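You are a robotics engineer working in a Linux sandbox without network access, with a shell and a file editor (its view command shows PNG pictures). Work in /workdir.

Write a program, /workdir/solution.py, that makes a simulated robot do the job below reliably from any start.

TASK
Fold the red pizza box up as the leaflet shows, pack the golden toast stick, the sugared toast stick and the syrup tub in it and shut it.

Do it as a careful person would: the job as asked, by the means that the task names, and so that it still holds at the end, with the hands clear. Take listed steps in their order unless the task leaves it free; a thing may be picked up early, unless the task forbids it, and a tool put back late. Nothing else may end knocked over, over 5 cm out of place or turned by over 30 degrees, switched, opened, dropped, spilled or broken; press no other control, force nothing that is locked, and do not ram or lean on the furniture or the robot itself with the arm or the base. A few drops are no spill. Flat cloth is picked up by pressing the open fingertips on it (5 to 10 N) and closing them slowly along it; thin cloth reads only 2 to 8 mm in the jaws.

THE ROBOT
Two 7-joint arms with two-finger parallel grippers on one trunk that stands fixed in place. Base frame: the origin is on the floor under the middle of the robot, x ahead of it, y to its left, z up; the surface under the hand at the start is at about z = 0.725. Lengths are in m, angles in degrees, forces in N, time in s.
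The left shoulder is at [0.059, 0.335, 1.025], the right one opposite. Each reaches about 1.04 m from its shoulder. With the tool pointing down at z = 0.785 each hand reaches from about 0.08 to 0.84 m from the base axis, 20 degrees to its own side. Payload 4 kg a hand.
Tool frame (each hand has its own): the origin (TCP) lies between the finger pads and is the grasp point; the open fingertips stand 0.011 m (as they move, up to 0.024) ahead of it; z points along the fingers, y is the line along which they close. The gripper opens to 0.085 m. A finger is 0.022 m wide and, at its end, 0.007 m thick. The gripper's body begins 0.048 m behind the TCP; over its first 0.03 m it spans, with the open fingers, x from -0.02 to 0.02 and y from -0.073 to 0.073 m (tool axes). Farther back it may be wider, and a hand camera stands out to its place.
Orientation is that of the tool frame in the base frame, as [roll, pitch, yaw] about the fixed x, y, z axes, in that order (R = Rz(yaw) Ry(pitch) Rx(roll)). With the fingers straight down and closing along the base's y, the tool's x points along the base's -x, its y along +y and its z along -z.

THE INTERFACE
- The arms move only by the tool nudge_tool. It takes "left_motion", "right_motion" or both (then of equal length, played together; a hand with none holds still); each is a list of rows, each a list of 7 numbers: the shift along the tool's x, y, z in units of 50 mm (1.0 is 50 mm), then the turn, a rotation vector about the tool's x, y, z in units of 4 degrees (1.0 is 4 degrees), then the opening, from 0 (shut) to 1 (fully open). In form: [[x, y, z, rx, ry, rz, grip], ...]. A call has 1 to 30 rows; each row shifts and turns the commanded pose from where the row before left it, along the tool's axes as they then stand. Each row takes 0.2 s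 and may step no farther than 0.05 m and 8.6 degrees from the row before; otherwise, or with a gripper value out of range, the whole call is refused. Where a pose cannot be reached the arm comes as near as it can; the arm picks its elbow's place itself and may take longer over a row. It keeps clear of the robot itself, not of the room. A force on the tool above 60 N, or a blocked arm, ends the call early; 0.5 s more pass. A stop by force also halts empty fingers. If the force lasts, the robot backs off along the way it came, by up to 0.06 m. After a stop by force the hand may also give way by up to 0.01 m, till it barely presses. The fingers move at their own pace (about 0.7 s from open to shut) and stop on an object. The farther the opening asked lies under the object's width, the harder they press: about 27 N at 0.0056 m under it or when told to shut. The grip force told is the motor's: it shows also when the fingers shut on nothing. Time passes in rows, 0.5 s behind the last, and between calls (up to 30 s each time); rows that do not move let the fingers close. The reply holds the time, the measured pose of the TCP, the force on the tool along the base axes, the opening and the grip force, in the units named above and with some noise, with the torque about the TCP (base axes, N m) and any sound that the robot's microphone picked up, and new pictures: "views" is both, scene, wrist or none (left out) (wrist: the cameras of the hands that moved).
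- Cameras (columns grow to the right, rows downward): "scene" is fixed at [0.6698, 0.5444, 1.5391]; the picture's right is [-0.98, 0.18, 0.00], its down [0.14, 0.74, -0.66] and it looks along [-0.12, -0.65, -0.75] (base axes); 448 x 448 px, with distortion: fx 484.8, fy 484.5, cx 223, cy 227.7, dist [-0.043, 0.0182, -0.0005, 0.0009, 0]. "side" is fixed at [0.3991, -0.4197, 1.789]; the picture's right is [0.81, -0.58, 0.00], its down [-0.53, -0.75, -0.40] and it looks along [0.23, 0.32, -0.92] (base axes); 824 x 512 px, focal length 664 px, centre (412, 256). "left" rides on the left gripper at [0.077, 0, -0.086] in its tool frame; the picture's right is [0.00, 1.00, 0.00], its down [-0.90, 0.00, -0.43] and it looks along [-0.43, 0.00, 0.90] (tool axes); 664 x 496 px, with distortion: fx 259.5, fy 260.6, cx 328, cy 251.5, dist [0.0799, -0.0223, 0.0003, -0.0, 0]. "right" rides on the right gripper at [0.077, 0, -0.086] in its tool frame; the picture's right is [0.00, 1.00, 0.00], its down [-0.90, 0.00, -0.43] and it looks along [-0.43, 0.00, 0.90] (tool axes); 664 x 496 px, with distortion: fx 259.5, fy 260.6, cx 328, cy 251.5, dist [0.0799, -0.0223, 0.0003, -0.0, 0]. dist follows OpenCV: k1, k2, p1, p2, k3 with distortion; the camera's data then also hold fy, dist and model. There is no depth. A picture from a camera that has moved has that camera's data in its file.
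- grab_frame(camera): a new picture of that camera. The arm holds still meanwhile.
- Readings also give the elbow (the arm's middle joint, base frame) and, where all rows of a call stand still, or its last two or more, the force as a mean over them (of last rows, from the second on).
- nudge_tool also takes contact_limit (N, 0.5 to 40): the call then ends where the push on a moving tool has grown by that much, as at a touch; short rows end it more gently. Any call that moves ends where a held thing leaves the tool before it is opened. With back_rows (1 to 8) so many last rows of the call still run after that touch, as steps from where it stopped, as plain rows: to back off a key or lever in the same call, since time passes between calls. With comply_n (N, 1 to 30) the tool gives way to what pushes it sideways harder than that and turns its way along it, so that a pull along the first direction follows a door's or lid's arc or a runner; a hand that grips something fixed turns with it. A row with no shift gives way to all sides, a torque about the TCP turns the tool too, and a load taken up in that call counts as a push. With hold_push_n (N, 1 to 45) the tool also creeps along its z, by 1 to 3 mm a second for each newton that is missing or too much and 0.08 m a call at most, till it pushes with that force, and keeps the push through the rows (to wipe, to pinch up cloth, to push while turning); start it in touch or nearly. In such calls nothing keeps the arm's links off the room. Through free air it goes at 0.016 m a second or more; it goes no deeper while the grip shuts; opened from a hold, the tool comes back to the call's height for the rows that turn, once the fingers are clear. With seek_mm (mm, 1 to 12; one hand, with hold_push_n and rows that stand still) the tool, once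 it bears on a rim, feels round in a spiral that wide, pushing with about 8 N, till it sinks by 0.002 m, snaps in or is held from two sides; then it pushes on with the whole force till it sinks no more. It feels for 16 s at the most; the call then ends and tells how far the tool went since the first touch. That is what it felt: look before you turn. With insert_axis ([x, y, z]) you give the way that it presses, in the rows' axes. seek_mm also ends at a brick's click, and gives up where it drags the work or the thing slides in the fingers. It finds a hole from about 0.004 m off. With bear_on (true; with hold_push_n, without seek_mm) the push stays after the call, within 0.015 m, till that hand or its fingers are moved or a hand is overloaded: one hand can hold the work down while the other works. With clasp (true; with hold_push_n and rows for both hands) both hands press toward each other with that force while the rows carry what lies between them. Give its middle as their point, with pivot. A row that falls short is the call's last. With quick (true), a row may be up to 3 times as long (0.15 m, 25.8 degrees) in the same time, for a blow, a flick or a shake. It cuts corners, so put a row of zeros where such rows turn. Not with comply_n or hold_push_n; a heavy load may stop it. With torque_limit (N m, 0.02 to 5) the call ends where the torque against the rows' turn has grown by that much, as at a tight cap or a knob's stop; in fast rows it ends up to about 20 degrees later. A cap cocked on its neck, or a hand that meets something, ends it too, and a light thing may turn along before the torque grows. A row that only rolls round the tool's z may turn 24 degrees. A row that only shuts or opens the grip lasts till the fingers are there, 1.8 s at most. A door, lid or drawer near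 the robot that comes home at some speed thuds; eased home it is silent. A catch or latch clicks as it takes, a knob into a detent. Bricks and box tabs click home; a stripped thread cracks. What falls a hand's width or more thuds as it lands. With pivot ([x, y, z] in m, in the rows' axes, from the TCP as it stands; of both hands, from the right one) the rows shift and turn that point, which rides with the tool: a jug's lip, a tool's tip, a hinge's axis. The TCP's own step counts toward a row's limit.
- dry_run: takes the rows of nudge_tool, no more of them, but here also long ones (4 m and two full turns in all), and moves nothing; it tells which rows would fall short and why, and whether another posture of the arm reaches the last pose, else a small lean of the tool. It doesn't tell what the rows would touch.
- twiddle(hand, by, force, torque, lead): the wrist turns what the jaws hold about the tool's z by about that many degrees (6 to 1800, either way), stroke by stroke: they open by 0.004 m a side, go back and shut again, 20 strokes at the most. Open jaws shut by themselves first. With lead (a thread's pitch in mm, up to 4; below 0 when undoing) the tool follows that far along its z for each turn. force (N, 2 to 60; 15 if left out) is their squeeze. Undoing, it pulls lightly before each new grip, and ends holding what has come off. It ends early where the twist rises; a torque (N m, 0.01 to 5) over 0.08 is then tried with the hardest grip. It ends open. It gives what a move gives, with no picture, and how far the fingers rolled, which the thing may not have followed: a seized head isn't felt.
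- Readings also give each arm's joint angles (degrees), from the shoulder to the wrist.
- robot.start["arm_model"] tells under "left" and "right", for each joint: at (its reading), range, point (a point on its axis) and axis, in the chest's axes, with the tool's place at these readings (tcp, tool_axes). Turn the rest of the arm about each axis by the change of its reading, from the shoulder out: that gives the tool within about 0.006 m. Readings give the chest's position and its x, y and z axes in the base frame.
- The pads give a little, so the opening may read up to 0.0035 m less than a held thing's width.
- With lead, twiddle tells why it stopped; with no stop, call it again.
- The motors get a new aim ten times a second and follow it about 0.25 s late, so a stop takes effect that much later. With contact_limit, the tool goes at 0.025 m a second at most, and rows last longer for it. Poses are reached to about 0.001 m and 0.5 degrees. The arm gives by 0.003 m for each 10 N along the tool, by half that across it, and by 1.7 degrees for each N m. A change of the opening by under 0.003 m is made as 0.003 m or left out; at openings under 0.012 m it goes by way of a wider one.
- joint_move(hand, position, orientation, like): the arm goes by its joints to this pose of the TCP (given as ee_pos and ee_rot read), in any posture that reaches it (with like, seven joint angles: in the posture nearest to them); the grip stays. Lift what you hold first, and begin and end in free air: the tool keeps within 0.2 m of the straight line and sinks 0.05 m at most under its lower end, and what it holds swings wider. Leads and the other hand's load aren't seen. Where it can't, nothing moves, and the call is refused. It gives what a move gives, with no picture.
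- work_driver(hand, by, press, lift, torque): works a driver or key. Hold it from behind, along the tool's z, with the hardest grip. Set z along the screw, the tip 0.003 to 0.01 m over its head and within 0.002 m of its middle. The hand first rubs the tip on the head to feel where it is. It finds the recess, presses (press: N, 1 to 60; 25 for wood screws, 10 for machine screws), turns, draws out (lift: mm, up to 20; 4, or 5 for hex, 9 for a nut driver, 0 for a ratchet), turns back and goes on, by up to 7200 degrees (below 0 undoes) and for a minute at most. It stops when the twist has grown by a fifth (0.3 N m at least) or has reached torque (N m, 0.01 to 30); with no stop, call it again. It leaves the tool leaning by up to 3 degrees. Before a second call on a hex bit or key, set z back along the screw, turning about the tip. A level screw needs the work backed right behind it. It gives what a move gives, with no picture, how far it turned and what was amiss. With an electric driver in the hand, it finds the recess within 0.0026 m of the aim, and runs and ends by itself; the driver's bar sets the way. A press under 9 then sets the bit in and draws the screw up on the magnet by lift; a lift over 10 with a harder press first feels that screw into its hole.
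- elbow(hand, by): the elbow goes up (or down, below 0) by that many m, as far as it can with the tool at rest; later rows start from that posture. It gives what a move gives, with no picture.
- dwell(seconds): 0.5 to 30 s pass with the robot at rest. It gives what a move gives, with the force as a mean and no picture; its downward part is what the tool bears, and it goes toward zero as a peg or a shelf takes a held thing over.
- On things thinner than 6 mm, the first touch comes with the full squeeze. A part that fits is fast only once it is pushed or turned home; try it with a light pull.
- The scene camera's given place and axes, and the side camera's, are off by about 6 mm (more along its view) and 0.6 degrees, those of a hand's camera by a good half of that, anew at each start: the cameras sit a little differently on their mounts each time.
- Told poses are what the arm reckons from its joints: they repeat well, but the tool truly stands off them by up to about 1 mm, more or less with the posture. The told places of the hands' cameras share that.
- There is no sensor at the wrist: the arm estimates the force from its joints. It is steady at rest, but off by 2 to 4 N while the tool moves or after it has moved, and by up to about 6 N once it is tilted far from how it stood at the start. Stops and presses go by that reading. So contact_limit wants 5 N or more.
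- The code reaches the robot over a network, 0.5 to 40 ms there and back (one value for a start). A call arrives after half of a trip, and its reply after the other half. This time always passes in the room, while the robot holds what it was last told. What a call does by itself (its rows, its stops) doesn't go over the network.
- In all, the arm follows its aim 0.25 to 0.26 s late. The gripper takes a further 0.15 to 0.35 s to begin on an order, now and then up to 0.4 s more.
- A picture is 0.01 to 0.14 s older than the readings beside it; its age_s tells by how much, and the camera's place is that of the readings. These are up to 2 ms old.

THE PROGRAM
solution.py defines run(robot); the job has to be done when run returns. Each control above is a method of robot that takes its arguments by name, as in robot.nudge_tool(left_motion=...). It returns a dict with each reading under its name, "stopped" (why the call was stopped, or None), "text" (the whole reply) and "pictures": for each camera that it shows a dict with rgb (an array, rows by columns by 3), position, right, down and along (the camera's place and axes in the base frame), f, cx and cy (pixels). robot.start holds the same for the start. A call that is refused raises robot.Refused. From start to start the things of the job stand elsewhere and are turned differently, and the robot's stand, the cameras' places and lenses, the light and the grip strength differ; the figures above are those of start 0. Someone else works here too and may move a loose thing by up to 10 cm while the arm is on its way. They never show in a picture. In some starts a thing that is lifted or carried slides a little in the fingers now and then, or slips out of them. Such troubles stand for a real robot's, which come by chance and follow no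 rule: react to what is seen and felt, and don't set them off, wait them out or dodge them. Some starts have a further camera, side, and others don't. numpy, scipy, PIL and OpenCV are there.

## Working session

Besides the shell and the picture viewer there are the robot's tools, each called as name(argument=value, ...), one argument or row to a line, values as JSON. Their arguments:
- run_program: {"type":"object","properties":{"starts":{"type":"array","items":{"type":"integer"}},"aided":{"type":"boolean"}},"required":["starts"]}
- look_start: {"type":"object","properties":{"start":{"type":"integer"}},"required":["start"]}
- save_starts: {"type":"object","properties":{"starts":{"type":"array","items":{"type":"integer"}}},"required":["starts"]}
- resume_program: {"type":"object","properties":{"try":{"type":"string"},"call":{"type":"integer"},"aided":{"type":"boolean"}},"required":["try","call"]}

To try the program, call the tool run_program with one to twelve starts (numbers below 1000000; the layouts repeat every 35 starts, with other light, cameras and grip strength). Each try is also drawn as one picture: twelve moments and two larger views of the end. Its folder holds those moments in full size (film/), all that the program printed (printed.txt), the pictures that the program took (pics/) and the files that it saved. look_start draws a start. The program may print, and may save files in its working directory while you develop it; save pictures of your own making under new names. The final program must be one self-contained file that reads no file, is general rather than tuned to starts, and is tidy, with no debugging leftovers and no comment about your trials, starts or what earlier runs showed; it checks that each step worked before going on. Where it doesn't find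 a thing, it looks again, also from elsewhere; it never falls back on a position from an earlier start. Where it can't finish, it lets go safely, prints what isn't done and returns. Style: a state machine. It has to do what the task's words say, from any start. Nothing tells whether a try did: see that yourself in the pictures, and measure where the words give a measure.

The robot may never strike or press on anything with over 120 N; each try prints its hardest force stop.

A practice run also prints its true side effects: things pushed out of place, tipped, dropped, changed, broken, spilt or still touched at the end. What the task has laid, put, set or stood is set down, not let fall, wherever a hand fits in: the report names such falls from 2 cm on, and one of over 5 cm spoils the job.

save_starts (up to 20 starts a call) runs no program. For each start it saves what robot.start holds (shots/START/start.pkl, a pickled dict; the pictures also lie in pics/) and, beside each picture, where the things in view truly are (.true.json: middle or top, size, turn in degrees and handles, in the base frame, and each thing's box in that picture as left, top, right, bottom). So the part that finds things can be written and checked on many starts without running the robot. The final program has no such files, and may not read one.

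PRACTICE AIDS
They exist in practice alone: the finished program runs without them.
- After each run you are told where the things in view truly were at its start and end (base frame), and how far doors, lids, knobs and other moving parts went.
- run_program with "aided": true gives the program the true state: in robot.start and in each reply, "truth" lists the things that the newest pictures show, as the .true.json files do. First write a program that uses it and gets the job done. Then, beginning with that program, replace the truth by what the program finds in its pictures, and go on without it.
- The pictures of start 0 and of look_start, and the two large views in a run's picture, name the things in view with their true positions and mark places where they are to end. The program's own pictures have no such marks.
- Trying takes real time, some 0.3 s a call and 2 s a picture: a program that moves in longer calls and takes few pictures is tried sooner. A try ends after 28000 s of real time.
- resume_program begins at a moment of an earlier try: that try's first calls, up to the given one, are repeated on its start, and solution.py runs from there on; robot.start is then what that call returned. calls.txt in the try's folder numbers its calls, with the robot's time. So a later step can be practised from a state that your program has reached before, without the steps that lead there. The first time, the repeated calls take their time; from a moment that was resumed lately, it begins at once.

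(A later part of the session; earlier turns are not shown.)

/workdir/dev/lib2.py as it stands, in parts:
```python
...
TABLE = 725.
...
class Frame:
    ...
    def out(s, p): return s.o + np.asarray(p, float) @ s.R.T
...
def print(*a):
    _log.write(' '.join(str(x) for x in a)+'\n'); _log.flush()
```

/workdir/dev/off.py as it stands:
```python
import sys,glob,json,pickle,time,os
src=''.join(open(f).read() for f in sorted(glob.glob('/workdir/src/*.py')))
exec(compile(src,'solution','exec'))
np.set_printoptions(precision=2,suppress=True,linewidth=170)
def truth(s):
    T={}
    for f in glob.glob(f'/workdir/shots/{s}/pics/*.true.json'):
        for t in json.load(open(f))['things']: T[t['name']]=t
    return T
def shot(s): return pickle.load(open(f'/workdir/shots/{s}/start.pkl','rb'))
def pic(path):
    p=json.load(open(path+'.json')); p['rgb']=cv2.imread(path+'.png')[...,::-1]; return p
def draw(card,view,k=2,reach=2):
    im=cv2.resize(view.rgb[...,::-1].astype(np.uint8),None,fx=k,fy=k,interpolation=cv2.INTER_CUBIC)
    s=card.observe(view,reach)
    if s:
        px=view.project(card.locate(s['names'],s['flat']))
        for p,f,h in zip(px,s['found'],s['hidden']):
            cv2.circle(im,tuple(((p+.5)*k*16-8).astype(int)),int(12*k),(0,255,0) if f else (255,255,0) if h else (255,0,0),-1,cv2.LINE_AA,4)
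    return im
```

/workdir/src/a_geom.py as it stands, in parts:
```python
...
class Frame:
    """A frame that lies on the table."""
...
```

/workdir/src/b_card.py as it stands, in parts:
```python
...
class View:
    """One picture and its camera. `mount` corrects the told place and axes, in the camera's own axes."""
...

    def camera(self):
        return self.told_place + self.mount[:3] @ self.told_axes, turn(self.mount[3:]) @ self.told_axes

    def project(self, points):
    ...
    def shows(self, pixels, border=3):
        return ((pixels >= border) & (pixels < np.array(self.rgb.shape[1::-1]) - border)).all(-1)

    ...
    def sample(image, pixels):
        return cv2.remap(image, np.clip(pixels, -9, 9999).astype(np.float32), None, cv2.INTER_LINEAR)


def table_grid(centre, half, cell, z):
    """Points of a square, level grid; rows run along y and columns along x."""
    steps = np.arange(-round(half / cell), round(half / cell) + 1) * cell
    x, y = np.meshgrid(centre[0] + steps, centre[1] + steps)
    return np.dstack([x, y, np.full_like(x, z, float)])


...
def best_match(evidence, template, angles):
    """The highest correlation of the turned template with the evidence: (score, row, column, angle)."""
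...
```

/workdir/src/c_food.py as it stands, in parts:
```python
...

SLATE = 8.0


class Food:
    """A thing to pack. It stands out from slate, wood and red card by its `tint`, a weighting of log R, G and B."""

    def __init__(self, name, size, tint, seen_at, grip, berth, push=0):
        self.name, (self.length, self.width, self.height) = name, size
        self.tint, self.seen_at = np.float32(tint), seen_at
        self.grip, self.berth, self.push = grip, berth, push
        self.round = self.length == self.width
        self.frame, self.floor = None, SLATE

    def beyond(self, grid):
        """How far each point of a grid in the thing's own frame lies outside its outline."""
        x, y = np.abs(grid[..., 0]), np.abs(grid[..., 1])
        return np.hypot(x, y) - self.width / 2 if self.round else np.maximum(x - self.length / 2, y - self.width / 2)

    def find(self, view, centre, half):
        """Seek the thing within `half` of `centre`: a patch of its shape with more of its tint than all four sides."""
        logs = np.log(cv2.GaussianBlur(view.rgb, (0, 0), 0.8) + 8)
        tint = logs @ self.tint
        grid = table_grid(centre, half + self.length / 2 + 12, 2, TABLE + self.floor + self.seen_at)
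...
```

```bash
cd /workdir; for r in 029 037 039; do grep -h " q \[" runs/${r}_start26/log.txt | sed 's/ err.* q / /; s/  */ /g' | awk 'NR%2==0' | cut -c1-90; done | head -90
```

```text
[2] r tip [-99.5 30.4 198.3] [3, 52, -31, 50, 24, 83, 67]
[8] l tip [45.6 -7.8 7.4] [27, 56, -13, 85, -35, 25, -94]
[9] r tip [-122.5 7.7 37.1] [12, 60, -12, 57, 12, 62, -20]
[13] r tip [-59.6 5.8 24.7] [11, 54, -12, 74, 13, 52, -24]
[18] r tip [-25.4 45.5 23.4] [-3, 54, -31, 84, 32, 52, 52]
[23] l tip [-45.2 -7.5 7.5] [29, 61, -9, 71, -32, 35, -98]
[25] r tip [137.3 5. -0.1] [-7, 49, -46, 123, 61, 37, 97]
[29] r tip [57.4 5.3 24.8] [-12, 52, -50, 108, 54, 48, 114]
[34] l tip [ 1.7 -28.9 7.5] [28, 57, -12, 82, -33, 28, -95]
[39] r tip [-48. 47. 12.6] [6, 49, -9, 90, 11, 42, -19]
[46] l tip [ 50.2 -46.5 15.8] [44, 59, -10, 64, 10, 58, -56]
[52] l tip [-47.3 -46.3 15.6] [34, 61, -12, 62, 7, 47, -45]
[60] r tip [-0.3 30.9 5.8] [-3, 47, -5, 101, -29, 35, -64]
[62] r tip [-0.6 30.8 5.7] [-2, 47, -5, 101, -28, 35, -64]
[66] l tip [ 1.4 -69.3 87.2] [48, 55, 11, 57, -10, 68, -131]
[70] l tip [ 1.6 -145.5 79.2] [15, 46, -24, 89, 0, 36, -33]
[72] l tip [ 1.6 -93.5 86.1] [22, 48, -22, 82, 0, 40, -38]
[74] l tip [ 1.3 -71. 73.3] [24, 51, -21, 79, 0, 39, -39]
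[76] l tip [ 1.2 -61.2 54. ] [26, 53, -20, 78, 1, 38, -40]
[78] l tip [ 1.1 -61.2 42.2] [32, 55, -14, 71, 4, 46, -45]
[81] l tip [ 1.1 -61.5 26. ] [38, 59, -10, 62, 6, 56, -49]
[83] l tip [ -0.5 -62.1 13.5] [41, 62, -8, 58, 8, 60, -51]
[85] l tip [ -0.2 -64.5 11.5] [41, 62, -7, 59, 7, 60, -51]
[87] l tip [ 0.7 -70.2 10.6] [40, 61, -7, 61, 7, 58, -51]
[89] l tip [ -1. -77.2 100.3] [40, 54, -8, 58, 6, 67, -50]
[2] r tip [-0.8 30.5 6. ] [-2, 47, -4, 101, -29, 36, -63]
[6] l tip [ 42. -63.1 44.7] [11, 64, -58, 84, 55, 47, 98]
[8] l tip [ 41.9 -65.3 32.7] [19, 62, -52, 83, 58, 50, 91]
[10] l tip [ 41.6 -68.5 28.9] [28, 60, -45, 82, 62, 55, 84]
[13] r tip [-52. -76.1 66.1] [18, 62, 4, 51, -15, 86, -99]
[15] r tip [-52.5 -76.8 56.9] [18, 63, 4, 51, -15, 85, -99]
[17] l tip [ 39.5 -80.4 11.6] [30, 61, -42, 82, 63, 56, 82]
[19] l tip [ 61.5 -113.5 17.4] [27, 57, -43, 92, 67, 52, 79]
[21] r tip [ 0. 230. 150.3] [1, 27, 11, 100, -7, 53, -77]
[27] l tip [ 40.2 195.9 4.9] [38, 72, -45, 66, 68, 33, 82]
[28] r tip [-114.4 206.2 30.4] [-9, 49, -10, 84, 11, 46, -6]
[32] r tip [-54.4 205.7 11. ] [-10, 51, -11, 86, 12, 52, -6]
[39] l tip [-42.3 195.6 3.1] [39, 77, -27, 39, 6, 43, -44]
[40] r tip [114.5 206.4 22.9] [-41, 47, -52, 126, 61, 42, 125]
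[44] r tip [ 51.9 205.3 8.1] [-37, 47, -45, 124, 75, 32, 115]
[52] l tip [ -1.9 173.9 4.1] [41, 68, -22, 60, 13, 26, -55]
[53] r tip [ -2.2 338.3 20.9] [-12, 43, 11, 102, -11, 35, -62]
[57] r tip [ -1.1 295.6 28. ] [-8, 42, 11, 102, -12, 37, -64]
[1] r tip [ 0.6 345.7 73.9] [-26, 41, -1, 96, -8, 47, 30]
[3] r tip [ 0.3 176.5 160.4] [-22, 33, -10, 98, -21, 58, 26]
[5] r tip [ 0.1 119.9 129.3] [-23, 38, -14, 102, -28, 52, 31]
[7] r tip [ 0.4 94.7 89.3] [-21, 42, -16, 104, -30, 44, 32]
[9] r tip [ 0.8 73.3 75.9] [-19, 43, -17, 105, -32, 41, 32]
[11] r tip [ 0.4 59.5 62.3] [-18, 45, -17, 106, -33, 38, 32]
[13] l tip [ 0.4 -122.9 66.5] [43, 48, 8, 78, -8, 55, -123]
[15] l tip [ -0.5 -101.8 63. ] [45, 50, 9, 74, -8, 57, -125]
[17] l tip [ -0.2 -85.1 58.9] [45, 52, 8, 71, -7, 58, -127]
[19] r tip [ 0.2 50.2 54.6] [-13, 44, -15, 106, -31, 36, 28]
[21] r tip [-0.1 50.6 49.4] [-4, 42, -9, 106, -28, 34, 21]
[23] r tip [ 0.4 49.9 41.7] [0, 42, -6, 106, -26, 33, 17]
[25] r tip [ -0.1 79.4 164.8] [-2, 29, -3, 101, -21, 52, 12]
```

```bash
cd /workdir; python3 - <<'E'
exec(open('dev/off.py').read())
st=shot(0); print([k for k in st]); print(np.array(st['arm_model']['left']['point'])*1000, st['arm_model']['left']['tcp'])
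print({tuple(shot(s)['chest position']) for s in range(35)})
for s in range(35):
    T=truth(s)
    if 'serving slate' in T: print(s,T['serving slate'])
E
ls shots | wc -l
```

```text
['stopped', 'text', 't', 'left_ee_pos', 'left_ee_rot', 'left_force', 'left_ft_torque', 'left_gripper_width', 'left_finger_force', 'left_joint angles', 'left_elbow', 'right_ee_pos', 'right_ee_rot', 'right_force', 'right_ft_torque', 'right_gripper_width', 'right_finger_force', 'right_joint angles', 'right_elbow', 'chest position', 'chest axes', 'pictures', 'arm_model']
[[  60.   330.  -128.4]
 [  59.4  335.3    0. ]
 [ 128.5  349.   198.4]
 [ 196.4  350.2  397.6]
 [ 387.4  278.4  354.6]
 [ 485.4  244.8  332.4]
 [ 485.3  244.7  164.9]] [0.4853, 0.2447, 0.0229]
{(-0.0002, 0.0001, 1.0249), (-0.0001, 0.0002, 1.0248), (-0.0001, -0.0, 1.0246), (0.0001, 0.0001, 1.0247), (0.0001, -0.0, 1.0248), (-0.0, 0.0, 1.0246), (0.0002, 0.0, 1.0247), (-0.0001, 0.0002, 1.0247), (0.0001, -0.0001, 1.0249), (-0.0, 0.0001, 1.0248), (-0.0001, -0.0001, 1.0246), (-0.0001, 0.0, 1.0249), (-0.0001, -0.0002, 1.0247), (0.0001, -0.0001, 1.0248), (-0.0, 0.0, 1.0249), (-0.0, 0.0001, 1.0247), (0.0001, 0.0002, 1.0248), (-0.0001, -0.0, 1.0248), (0.0, -0.0001, 1.0249), (-0.0001, -0.0001, 1.0249), (0.0, 0.0, 1.0248), (0.0002, 0.0, 1.0249), (0.0, -0.0002, 1.0246), (-0.0002, -0.0001, 1.0248), (-0.0001, 0.0, 1.0247), (0.0001, 0.0001, 1.0248), (0.0, 0.0002, 1.0249), (-0.0001, -0.0001, 1.0248), (0.0001, -0.0, 1.0249)}
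1 {'name': 'serving slate', 'centre': [0.594, 0.231, 0.729], 'size': [0.12, 0.2, 0.008], 'yaw': -94.0, 'tilt': 0, 'foot_top_z': [0.725, 0.733], 'box': [266, 196, 351, 316]}
2 {'name': 'serving slate', 'centre': [0.634, 0.128, 0.729], 'size': [0.12, 0.2, 0.008], 'yaw': -72.0, 'tilt': 0, 'foot_top_z': [0.725, 0.733], 'box': [202, 203, 320, 326]}
4 {'name': 'serving slate', 'centre': [0.595, 0.161, 0.729], 'size': [0.12, 0.2, 0.008], 'yaw': -104.0, 'tilt': 0, 'foot_top_z': [0.725, 0.733], 'box': [240, 183, 338, 314]}
6 {'name': 'serving slate', 'centre': [0.669, 0.062, 0.729], 'size': [0.12, 0.2, 0.008], 'yaw': -64.0, 'tilt': 0, 'foot_top_z': [0.725, 0.733], 'box': [203, 211, 344, 348]}
7 {'name': 'serving slate', 'centre': [0.611, 0.184, 0.729], 'size': [0.12, 0.2, 0.008], 'yaw': -79.0, 'tilt': 0, 'foot_top_z': [0.725, 0.733], 'box': [239, 198, 343, 322]}
8 {'name': 'serving slate', 'centre': [0.663, 0.121, 0.729], 'size': [0.12, 0.2, 0.008], 'yaw': 93.0, 'tilt': 0, 'foot_top_z': [0.725, 0.733], 'box': [257, 221, 348, 339]}
11 {'name': 'serving slate', 'centre': [0.593, 0.141, 0.729], 'size': [0.12, 0.2, 0.008], 'yaw': 81.0, 'tilt': 0, 'foot_top_z': [0.725, 0.733], 'box': [204, 160, 296, 296]}
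12 {'name': 'serving slate', 'centre': [0.571, 0.145, 0.729], 'size': [0.12, 0.2, 0.008], 'yaw': -122.0, 'tilt': 0, 'foot_top_z': [0.725, 0.733], 'box': [192, 165, 330, 315]}
13 {'name': 'serving slate', 'centre': [0.623, 0.218, 0.729], 'size': [0.12, 0.2, 0.008], 'yaw': -72.0, 'tilt': 0, 'foot_top_z': [0.725, 0.733], 'box': [168, 150, 310, 302]}
14 {'name': 'serving slate', 'centre': [0.667, 0.12, 0.729], 'size': [0.12, 0.2, 0.008], 'yaw': 100.0, 'tilt': 0, 'foot_top_z': [0.725, 0.733], 'box': [229, 225, 340, 352]}
15 {'name': 'serving slate', 'centre': [0.568, 0.13, 0.729], 'size': [0.12, 0.2, 0.008], 'yaw': 107.0, 'tilt': 0, 'foot_top_z': [0.725, 0.733], 'box': [202, 152, 323, 289]}
16 {'name': 'serving slate', 'centre': [0.561, 0.148, 0.729], 'size': [0.12, 0.2, 0.008], 'yaw': 88.0, 'tilt': 0, 'foot_top_z': [0.725, 0.733], 'box': [261, 142, 361, 286]}
19 {'name': 'serving slate', 'centre': [0.598, 0.166, 0.729], 'size': [0.12, 0.2, 0.008], 'yaw': 92.0, 'tilt': 0, 'foot_top_z': [0.725, 0.733], 'box': [267, 174, 357, 300]}
20 {'name': 'serving slate', 'centre': [0.626, 0.039, 0.729], 'size': [0.12, 0.2, 0.008], 'yaw': -101.0, 'tilt': 0, 'foot_top_z': [0.725, 0.733], 'box': [245, 175, 341, 310]}
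22 {'name': 'serving slate', 'centre': [0.448, 0.111, 0.729], 'size': [0.12, 0.2, 0.008], 'yaw': 36.0, 'tilt': 0, 'foot_top_z': [0.725, 0.733], 'box': [154, -5, 376, 228]}
23 {'name': 'serving slate', 'centre': [0.613, 0.203, 0.729], 'size': [0.12, 0.2, 0.008], 'yaw': 73.0, 'tilt': 0, 'foot_top_z': [0.725, 0.733], 'box': [190, 191, 296, 332]}
24 {'name': 'serving slate', 'centre': [0.495, 0.138, 0.729], 'size': [0.12, 0.2, 0.008], 'yaw': -73.0, 'tilt': 0, 'foot_top_z': [0.725, 0.733], 'box': [194, 88, 331, 258]}
29 {'name': 'serving slate', 'centre': [0.591, 0.098, 0.729], 'size': [0.12, 0.2, 0.008], 'yaw': 65.0, 'tilt': 0, 'foot_top_z': [0.725, 0.733], 'box': [272, 133, 403, 286]}
31 {'name': 'serving slate', 'centre': [0.735, 0.157, 0.729], 'size': [0.12, 0.2, 0.008], 'yaw': -83.0, 'tilt': 0, 'foot_top_z': [0.725, 0.733], 'box': [245, 272, 337, 375]}
35
```

```bash
cd /workdir; python3 - <<'E'
s=open('src/c_food.py').read()
s=s.replace('''SLATE = 8.0

''','''SLATE = 8.0
SLATE_HALVES = np.array([100, 60])


def find_slate(views):
    """The slate's frame: a dark, neutral oblong with wood all round it."""
    grid = table_grid((600, 130), 440, 5, TABLE + SLATE)
    evidence = np.zeros(grid.shape[:2], np.float32)
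    for view in views:
        pixels = view.project(grid)
        warmth, light = np.moveaxis(view.sample(view.against_wood(), pixels), -1, 0)
        slate = (warmth < -0.2) & (light < -0.05) & (light > -1.1)
        wood = (warmth > -0.12) & (light > -0.8)
        evidence += view.shows(pixels) * (slate * 1.0 - wood)
    beyond = (np.abs(table_grid((0, 0), 150, 5, 0)[..., :2]) - SLATE_HALVES).max(-1)
    inside, round_it = beyond <= 0, (beyond > 0) & (beyond <= 20)
    template = (inside / inside.sum() - round_it / round_it.sum()).astype(np.float32)
    score, row, column, yaw = best_match(evidence, template, range(0, 180, 5))
    print('slate score', score)
    return Frame(*grid[row, column, :2], yaw) if score > 0.8 else None

''',1)
open('src/c_food.py','w').write(s)
s=open('src/b_card.py').read()
s=s.replace('''    def camera(self):''','''    def against_wood(self):
        """Each pixel's warmth and lightness, as logarithms, relative to those of the table's wood."""
        logs = np.log(cv2.GaussianBlur(self.rgb, (0, 0), 0.8) + 8)
        tones = np.dstack([logs[..., 0] - logs[..., 2], logs.mean(-1)])
        pixels = self.project(table_grid((600, 0), 280, 8, TABLE))
        table = self.sample(tones, pixels)
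        wood = self.shows(pixels) & (table[..., 0] > 0.25) & (self.sample(self.red_share, pixels) < 0.1)
        return tones - np.median(table[wood], 0) if wood.any() else tones

    def camera(self):''',1)
open('src/b_card.py','w').write(s)
E
python3 - <<'E'
exec(open('/workdir/dev/off.py').read())
import builtins
sc=[]
print=lambda *a: sc.append(a[1])
for s in range(35):
    T=truth(s); st=shot(s); t=T['sugared toast stick']; out=[]
    for names in (('scene','left','right'),('left',),('scene',)):
        f=find_slate([View(n,st['pictures'][n]) for n in names])
        out.append('%.2f '%sc[-1]+('%4d %4d %4d'%(*(f.origin[:2]-np.array(t['centre'][:2])*1000),(f.yaw-t['yaw'])%180-90) if f else '   -    -    -'))
    builtins.print(s,' | '.join(out))
E
```

```text
0 3.29    0    5    4 | 1.40    0    5    4 | 1.15    0  -10    4
1 2.92    6   -6    4 | 1.22    1   -1    4 | 1.17   26  -16    4
2 3.15    1   -2    7 | 1.29    1   -2    7 | 0.98   11   13    7
3 3.05   -9   -3    2 | 1.13  -14    7    7 | 1.22    6    2    7
4 3.46    0   -2    9 | 1.31   10   -2    4 | 1.08   -5   -2    9
5 2.43    7    4    2 | 1.01    2    4    2 | 1.04   12    4    2
6 3.13    0    0    4 | 1.32    0    5    4 | 1.01    5    5    4
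7 3.64    4    2    4 | 1.35    9    2    4 | 1.38    4    7    4
8 3.51   -8    4    7 | 1.26   -8   -1    7 | 1.11   -3    9    7
9 3.40   -5    3    4 | 1.22  -10    3    4 | 1.25  -10   -2    4
10 3.27   -4    1    4 | 1.32   -9    1    4 | 1.28   -4   11    9
11 3.73   -3    5    4 | 1.32   -3    5    4 | 1.21   -8    5    4
12 3.12   -2   -3    7 | 1.22    3   -8    2 | 0.93  -12   -8    7
13 3.06    2   -2    7 | 1.25    2   -2    7 | 1.18    7    3    7
14 2.93  -47  -11    5 | 1.08  -12   -1    5 | 1.41    3   -1    5
15 3.62   -8   -2    3 | 1.30  -13    3    8 | 1.22   -3    3    8
16 3.27   -6   -3    7 | 1.28  -11   -3    7 | 1.21   -6   -8    7
17 3.65   -8   -5    4 | 1.33   -8   -5    4 | 1.21  -13   -5    4
18 3.05    6    2    3 | 1.19    6    2    3 | 1.27    6    7    3
19 3.34  -53   -6    8 | 1.19  -48   -1    8 | 1.29  -58   -6    8
20 3.62    4    0    6 | 1.36    4    0    6 | 1.33   -6   -5    6
21 3.40   -4    0    8 | 1.20   -4    5    3 | 1.33    1   -5    8
22 3.13   -6   -2    4 | 1.30   -6    3    4 | 1.18  -11   -7    4
23 3.37   -8   -2    7 | 1.20  -13   -2    7 | 1.36   -3   -2    7
24 2.70   -1    3    3 | 1.36   -1    3    3 | 1.24   -6    3    3
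25 2.67   -6    2    8 | 0.94  -31  -23  -37 | 1.06   -6   -3    3
26 3.07    6   -5    3 | 1.23    1    0    3 | 1.35    6   -5    3
27 3.44   -8   -4    5 | 1.31   -8   -4    5 | 1.31  -13  -14    5
28 2.68   -3    5    3 | 1.35   -3    0    3 | 1.39   -8   15    3
29 3.03   -6   -5    5 | 1.36  -11    0    5 | 1.37    4   15    5
30 3.24   -4   -8    3 | 1.35   -4   -8    3 | 1.17   16   -8    3
31 3.47    5    3    3 | 1.16    5    3    3 | 1.33   10   -2    3
32 2.57    5    0    8 | 1.20    5    0    3 | 0.97   55   -5    8
33 3.38   -5   -5    8 | 1.34   -5    0    8 | 1.18  -20  -15    8
34 3.04    5    0    7 | 1.13    5    5    7 | 1.21    5   -5    7
```

```bash
cd /workdir; python3 - <<'E'
exec(open('/workdir/dev/off.py').read())
rows=[]
for s in (14,19,32):
    st=shot(s); row=[]
    for n in ('scene','left','right'):
        v=View(n,st['pictures'][n]); g=table_grid((600,130),220,1,TABLE+8)
        px=v.project(g); im=v.sample(v.rgb,px)[...,::-1]
        w,l=np.moveaxis(v.sample(v.against_wood(),px),-1,0)
        sl=(w<-0.2)&(l<-0.05)&(l>-1.1); wd=(w>-0.12)&(l>-0.8)
        im[sl]=im[sl]*.6+(100,0,0); im[wd]=im[wd]*.7+(0,60,0)
        row.append(im)
    rows.append(np.hstack(row))
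cv2.imwrite('tmp/a.jpg',np.vstack(rows))
E
```

```text
[ WARN:0@0.535] global loadsave.cpp:1063 imwrite_ Unsupported depth image for selected encoder is fallbacked to CV_8U.
```

View /workdir/tmp/a.jpg

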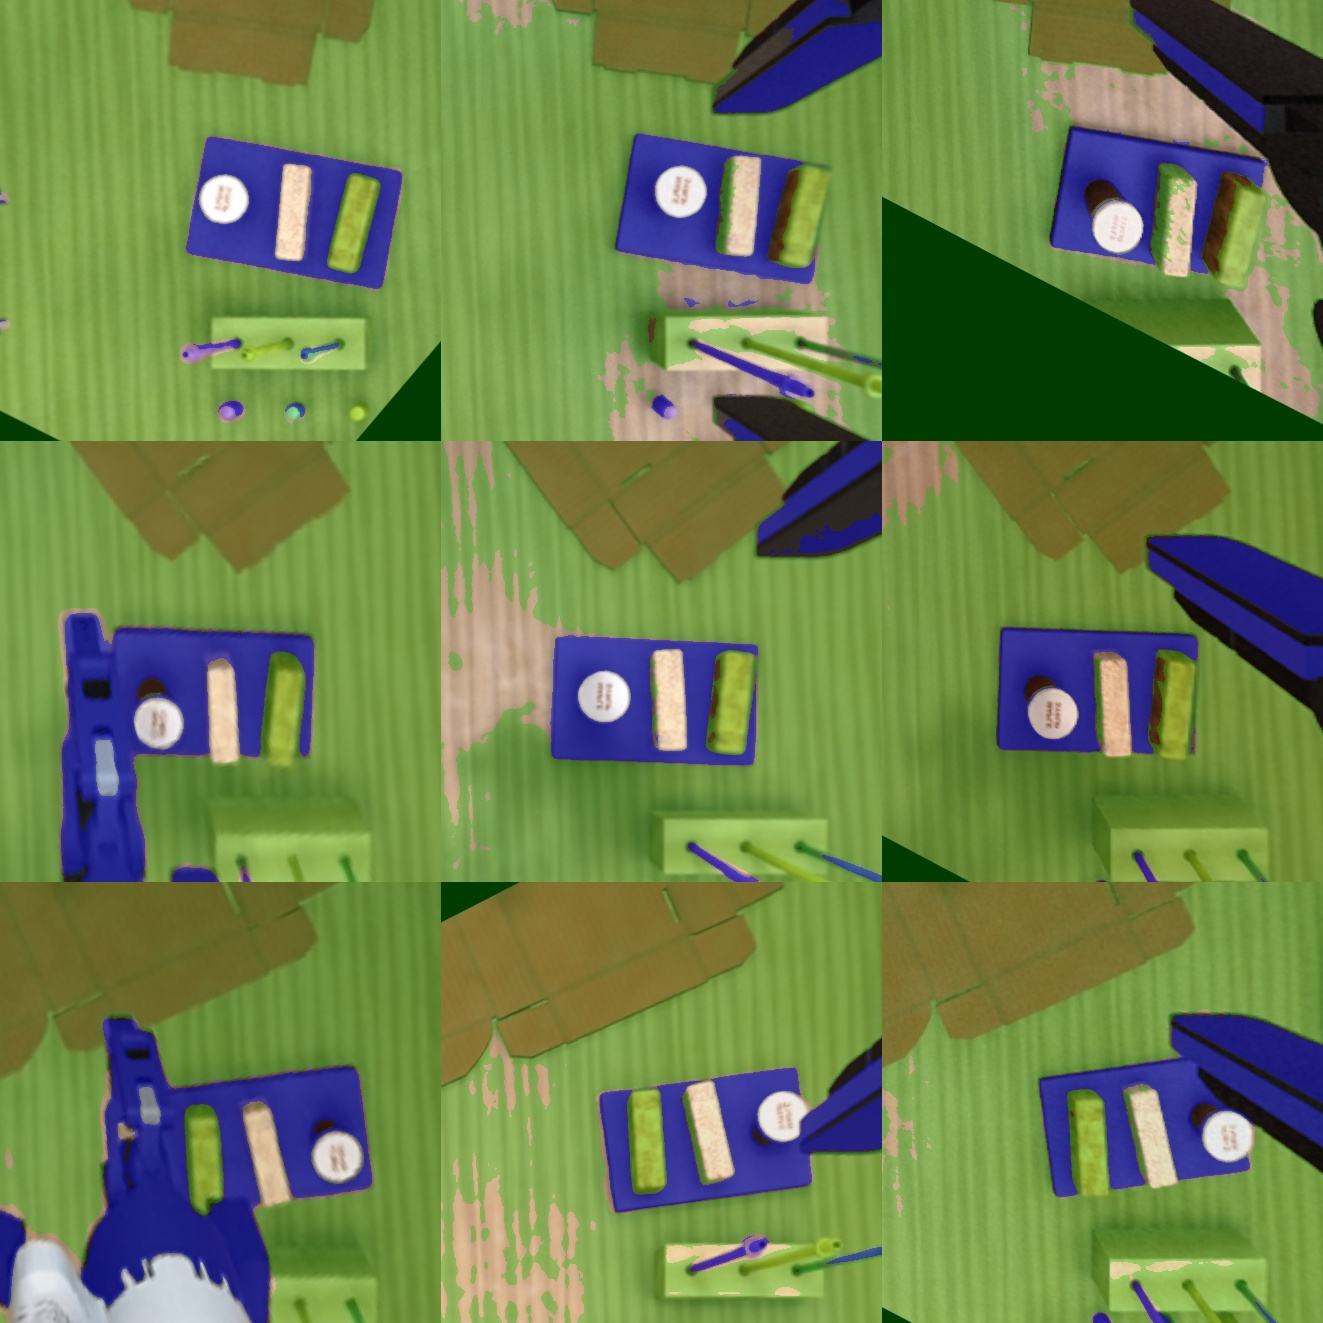

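```bash
cd /workdir; python3 - <<'E'
s=open('src/c_food.py').read()
s=s.replace('''        wood = (warmth > -0.12) & (light > -0.8)
        evidence += view.shows(pixels) * (slate * 1.0 - wood)''','''        wood = (np.abs(warmth) < 0.15) & (light > -0.8)
        evidence += view.shows(pixels) * (slate * 1.0 - wood)''')
open('src/c_food.py','w').write(s)
E
python3 - <<'E'
exec(open('/workdir/dev/off.py').read())
import builtins
sc=[]
print=lambda *a: sc.append(a[1])
for s in range(35):
    T=truth(s); st=shot(s); t=T['sugared toast stick']; out=[]
    for names in (('scene','left','right'),('left',),('scene',)):
        f=find_slate([View(n,st['pictures'][n]) for n in names])
        out.append('%.2f '%sc[-1]+('%4d %4d %4d'%(*(f.origin[:2]-np.array(t['centre'][:2])*1000),(f.yaw-t['yaw'])%180-90) if f else '   -    -    -'))
    builtins.print(s,' | '.join(out))
E
```

```text
0 3.65    0    5    4 | 1.49    0    5    4 | 1.32    5  -10    4
1 3.32    6   -6    4 | 1.42    1   -1    4 | 1.24   26  -16    4
2 3.25    1   -2    7 | 1.32    1   -2    7 | 1.08   11   13    7
3 3.05   -9   -3    2 | 1.23  -14    7    7 | 1.05    6    2    7
4 3.78    5   -2    4 | 1.42   10   -2    4 | 1.19   -5   -2    4
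5 2.55    7    4    2 | 1.03    2    4    2 | 1.13   12    4    2
6 3.37    0    0    4 | 1.40    0    5    4 | 1.12    5    5    4
7 3.81    4    2    4 | 1.39    9    2    4 | 1.41    4    7    4
8 3.79   -8    4    7 | 1.35   -8    4    7 | 1.21   -3    9    7
9 3.45   -5    3    4 | 1.24   -5    3    4 | 1.26  -10   -2    4
10 3.52   -4    1    4 | 1.40   -9    1    4 | 1.37   -4    6    4
11 4.01   -3    5    4 | 1.41   -3    5    4 | 1.32   -3    5    4
12 3.45   -2   -3    7 | 1.39    3   -8    2 | 0.99  -12   -8    7
13 3.46    2   -2    7 | 1.46    2   -2    7 | 1.35    7    3    7
14 3.30   -7   -1    5 | 1.28  -12   -1    5 | 1.51    3   -1    5
15 3.50   -8    3    8 | 1.28  -13    3    8 | 1.05   -3    3    8
16 3.58   -6   -3    7 | 1.41  -11   -3    7 | 1.30   -6   -8    7
17 3.61   -8   -5    4 | 1.30   -3    0    4 | 1.18  -13   -5    4
18 3.31    6    2    3 | 1.35    6    2    3 | 1.36    6    7    3
19 3.47   -8   -1    8 | 1.34  -13    4    3 | 1.18  -58   -6    3
20 3.89    4    0    6 | 1.44    4    0    6 | 1.40   -6   -5    6
21 3.77   -4    0    8 | 1.41   -4    5    8 | 1.41    1   -5    8
22 3.41   -6   -2    4 | 1.41   -6    3    4 | 1.27  -11   -7    4
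23 3.60   -8   -2    7 | 1.23  -13   -2    7 | 1.47   -3   -2    7
24 2.90   -1    3    3 | 1.49   -1    3    3 | 1.34   -6    3    3
25 2.76   -6    2    8 | 0.95   -1    7    8 | 1.12   -1   -3    3
26 3.14    6   -5    3 | 1.25    1    0    3 | 1.39    6   -5    3
27 3.65   -8   -4    5 | 1.45   -8   -4    5 | 1.30  -13  -14    5
28 2.92   -8    5    8 | 1.42    2    5    3 | 1.48   -8   15    8
29 3.27   -6   -5    5 | 1.44  -16    0    5 | 1.45    4   15    5
30 3.47   -4   -8    3 | 1.48   -4   -8    3 | 1.26   16   -8    3
31 3.57    5    3    3 | 1.05    0    3    3 | 1.44   10   -2    3
32 2.93    5    0    8 | 1.32    5    0    3 | 0.89   45   -5    8
33 3.52   -5   -5    8 | 1.41   -5    0    8 | 1.33  -20  -15    8
34 3.38    5    0    7 | 1.24    5    0    7 | 1.23    5   -5    7
```

```bash
cd /workdir; grep -v "^\[" runs/040_start26/log.txt | cut -c1-110 | head -50
```

```text
     box [0.505, -0.148, 0.726] -180.0 tilt 0 WT=90 LS=89 IW=89 LFE=90 FW=89 LBE=85 RFE=90 RS=89 RLW=88 RBE=91
golden toast stick 28 w 28.1 f 0.0 [1.1, 2.4, 1.9]
    [0.529, 0.118, 0.743]
    up w 28.1 f 0.1 [1.4, 0.9, -0.9]
golden toast stick 27 w 27.2 f 0.0 [1.9, 2.7, 1.0]
    [0.528, 0.118, 0.743]
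    up w 27.2 f 0.0 [2.0, 0.7, 0.2]
golden toast stick 26 w 26.8 f 0.9 [0.8, -0.2, 1.3]
    [0.529, 0.118, 0.752]
    up w 26.8 f 0.5 [1.1, 1.1, 0.1]
golden toast stick 25 w 26.4 f 2.9 [-0.9, 2.1, 1.2]
    [0.529, 0.118, 0.752]
    up w 26.4 f 3.5 [-0.3, 0.7, 1.2]
sugared toast stick 27 w 27.2 f 0.1 [1.7, 1.3, -0.2]
    [0.589, 0.12, 0.743]
    up w 27.2 f 0.1 [0.9, 0.9, -0.6]
sugared toast stick 26 w 26.8 f 0.8 [0.1, 0.3, 2.2]
    [0.588, 0.12, 0.752]
    up w 26.8 f 1.4 [0.7, -0.5, 0.5]
sugared toast stick 24 w 26.0 f 5.0 [1.5, 0.5, 2.1]
    [0.589, 0.119, 0.752]
    up w 26.0 f 4.0 [0.3, -0.3, 0.2]
sugared toast stick 22 w 26.0 f 7.2 [0.1, 0.5, 1.0]
    [0.588, 0.119, 0.752]
    up w 26.0 f 7.0 [-0.6, 1.3, -1.2]
sugared toast stick 18 w 25.2 f 16.4 [-0.2, 1.3, 0.0]
    [0.588, 0.119, 0.752]
    up w 25.2 f 16.2 [0.7, 1.1, 0.0]
syrup tub 47 w 47.2 f 0.1 [1.0, 1.5, -0.2]
    [0.654, 0.122, 0.747]
    up w 47.2 f 0.1 [1.7, 2.1, 0.5]
syrup tub 46 w 46.4 f 0.1 [0.2, 0.4, 0.2]
    [0.654, 0.122, 0.747]
    up w 46.4 f 0.1 [1.4, 0.9, 1.8]
syrup tub 45 w 45.6 f 1.0 [0.4, 1.0, 2.2]
    [0.653, 0.122, 0.756]
    up w 45.6 f 0.8 [0.8, 1.2, 0.8]
syrup tub 44 w 45.6 f 2.1 [2.0, 1.7, 1.8]
    [0.654, 0.122, 0.756]
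    up w 45.6 f 1.8 [2.7, 0.5, 0.7]
syrup tub 42 w 45.6 f 5.3 [1.2, 1.1, 2.6]
    [0.654, 0.122, 0.756]
    up w 45.6 f 5.1 [1.4, 0.0, -0.1]
```

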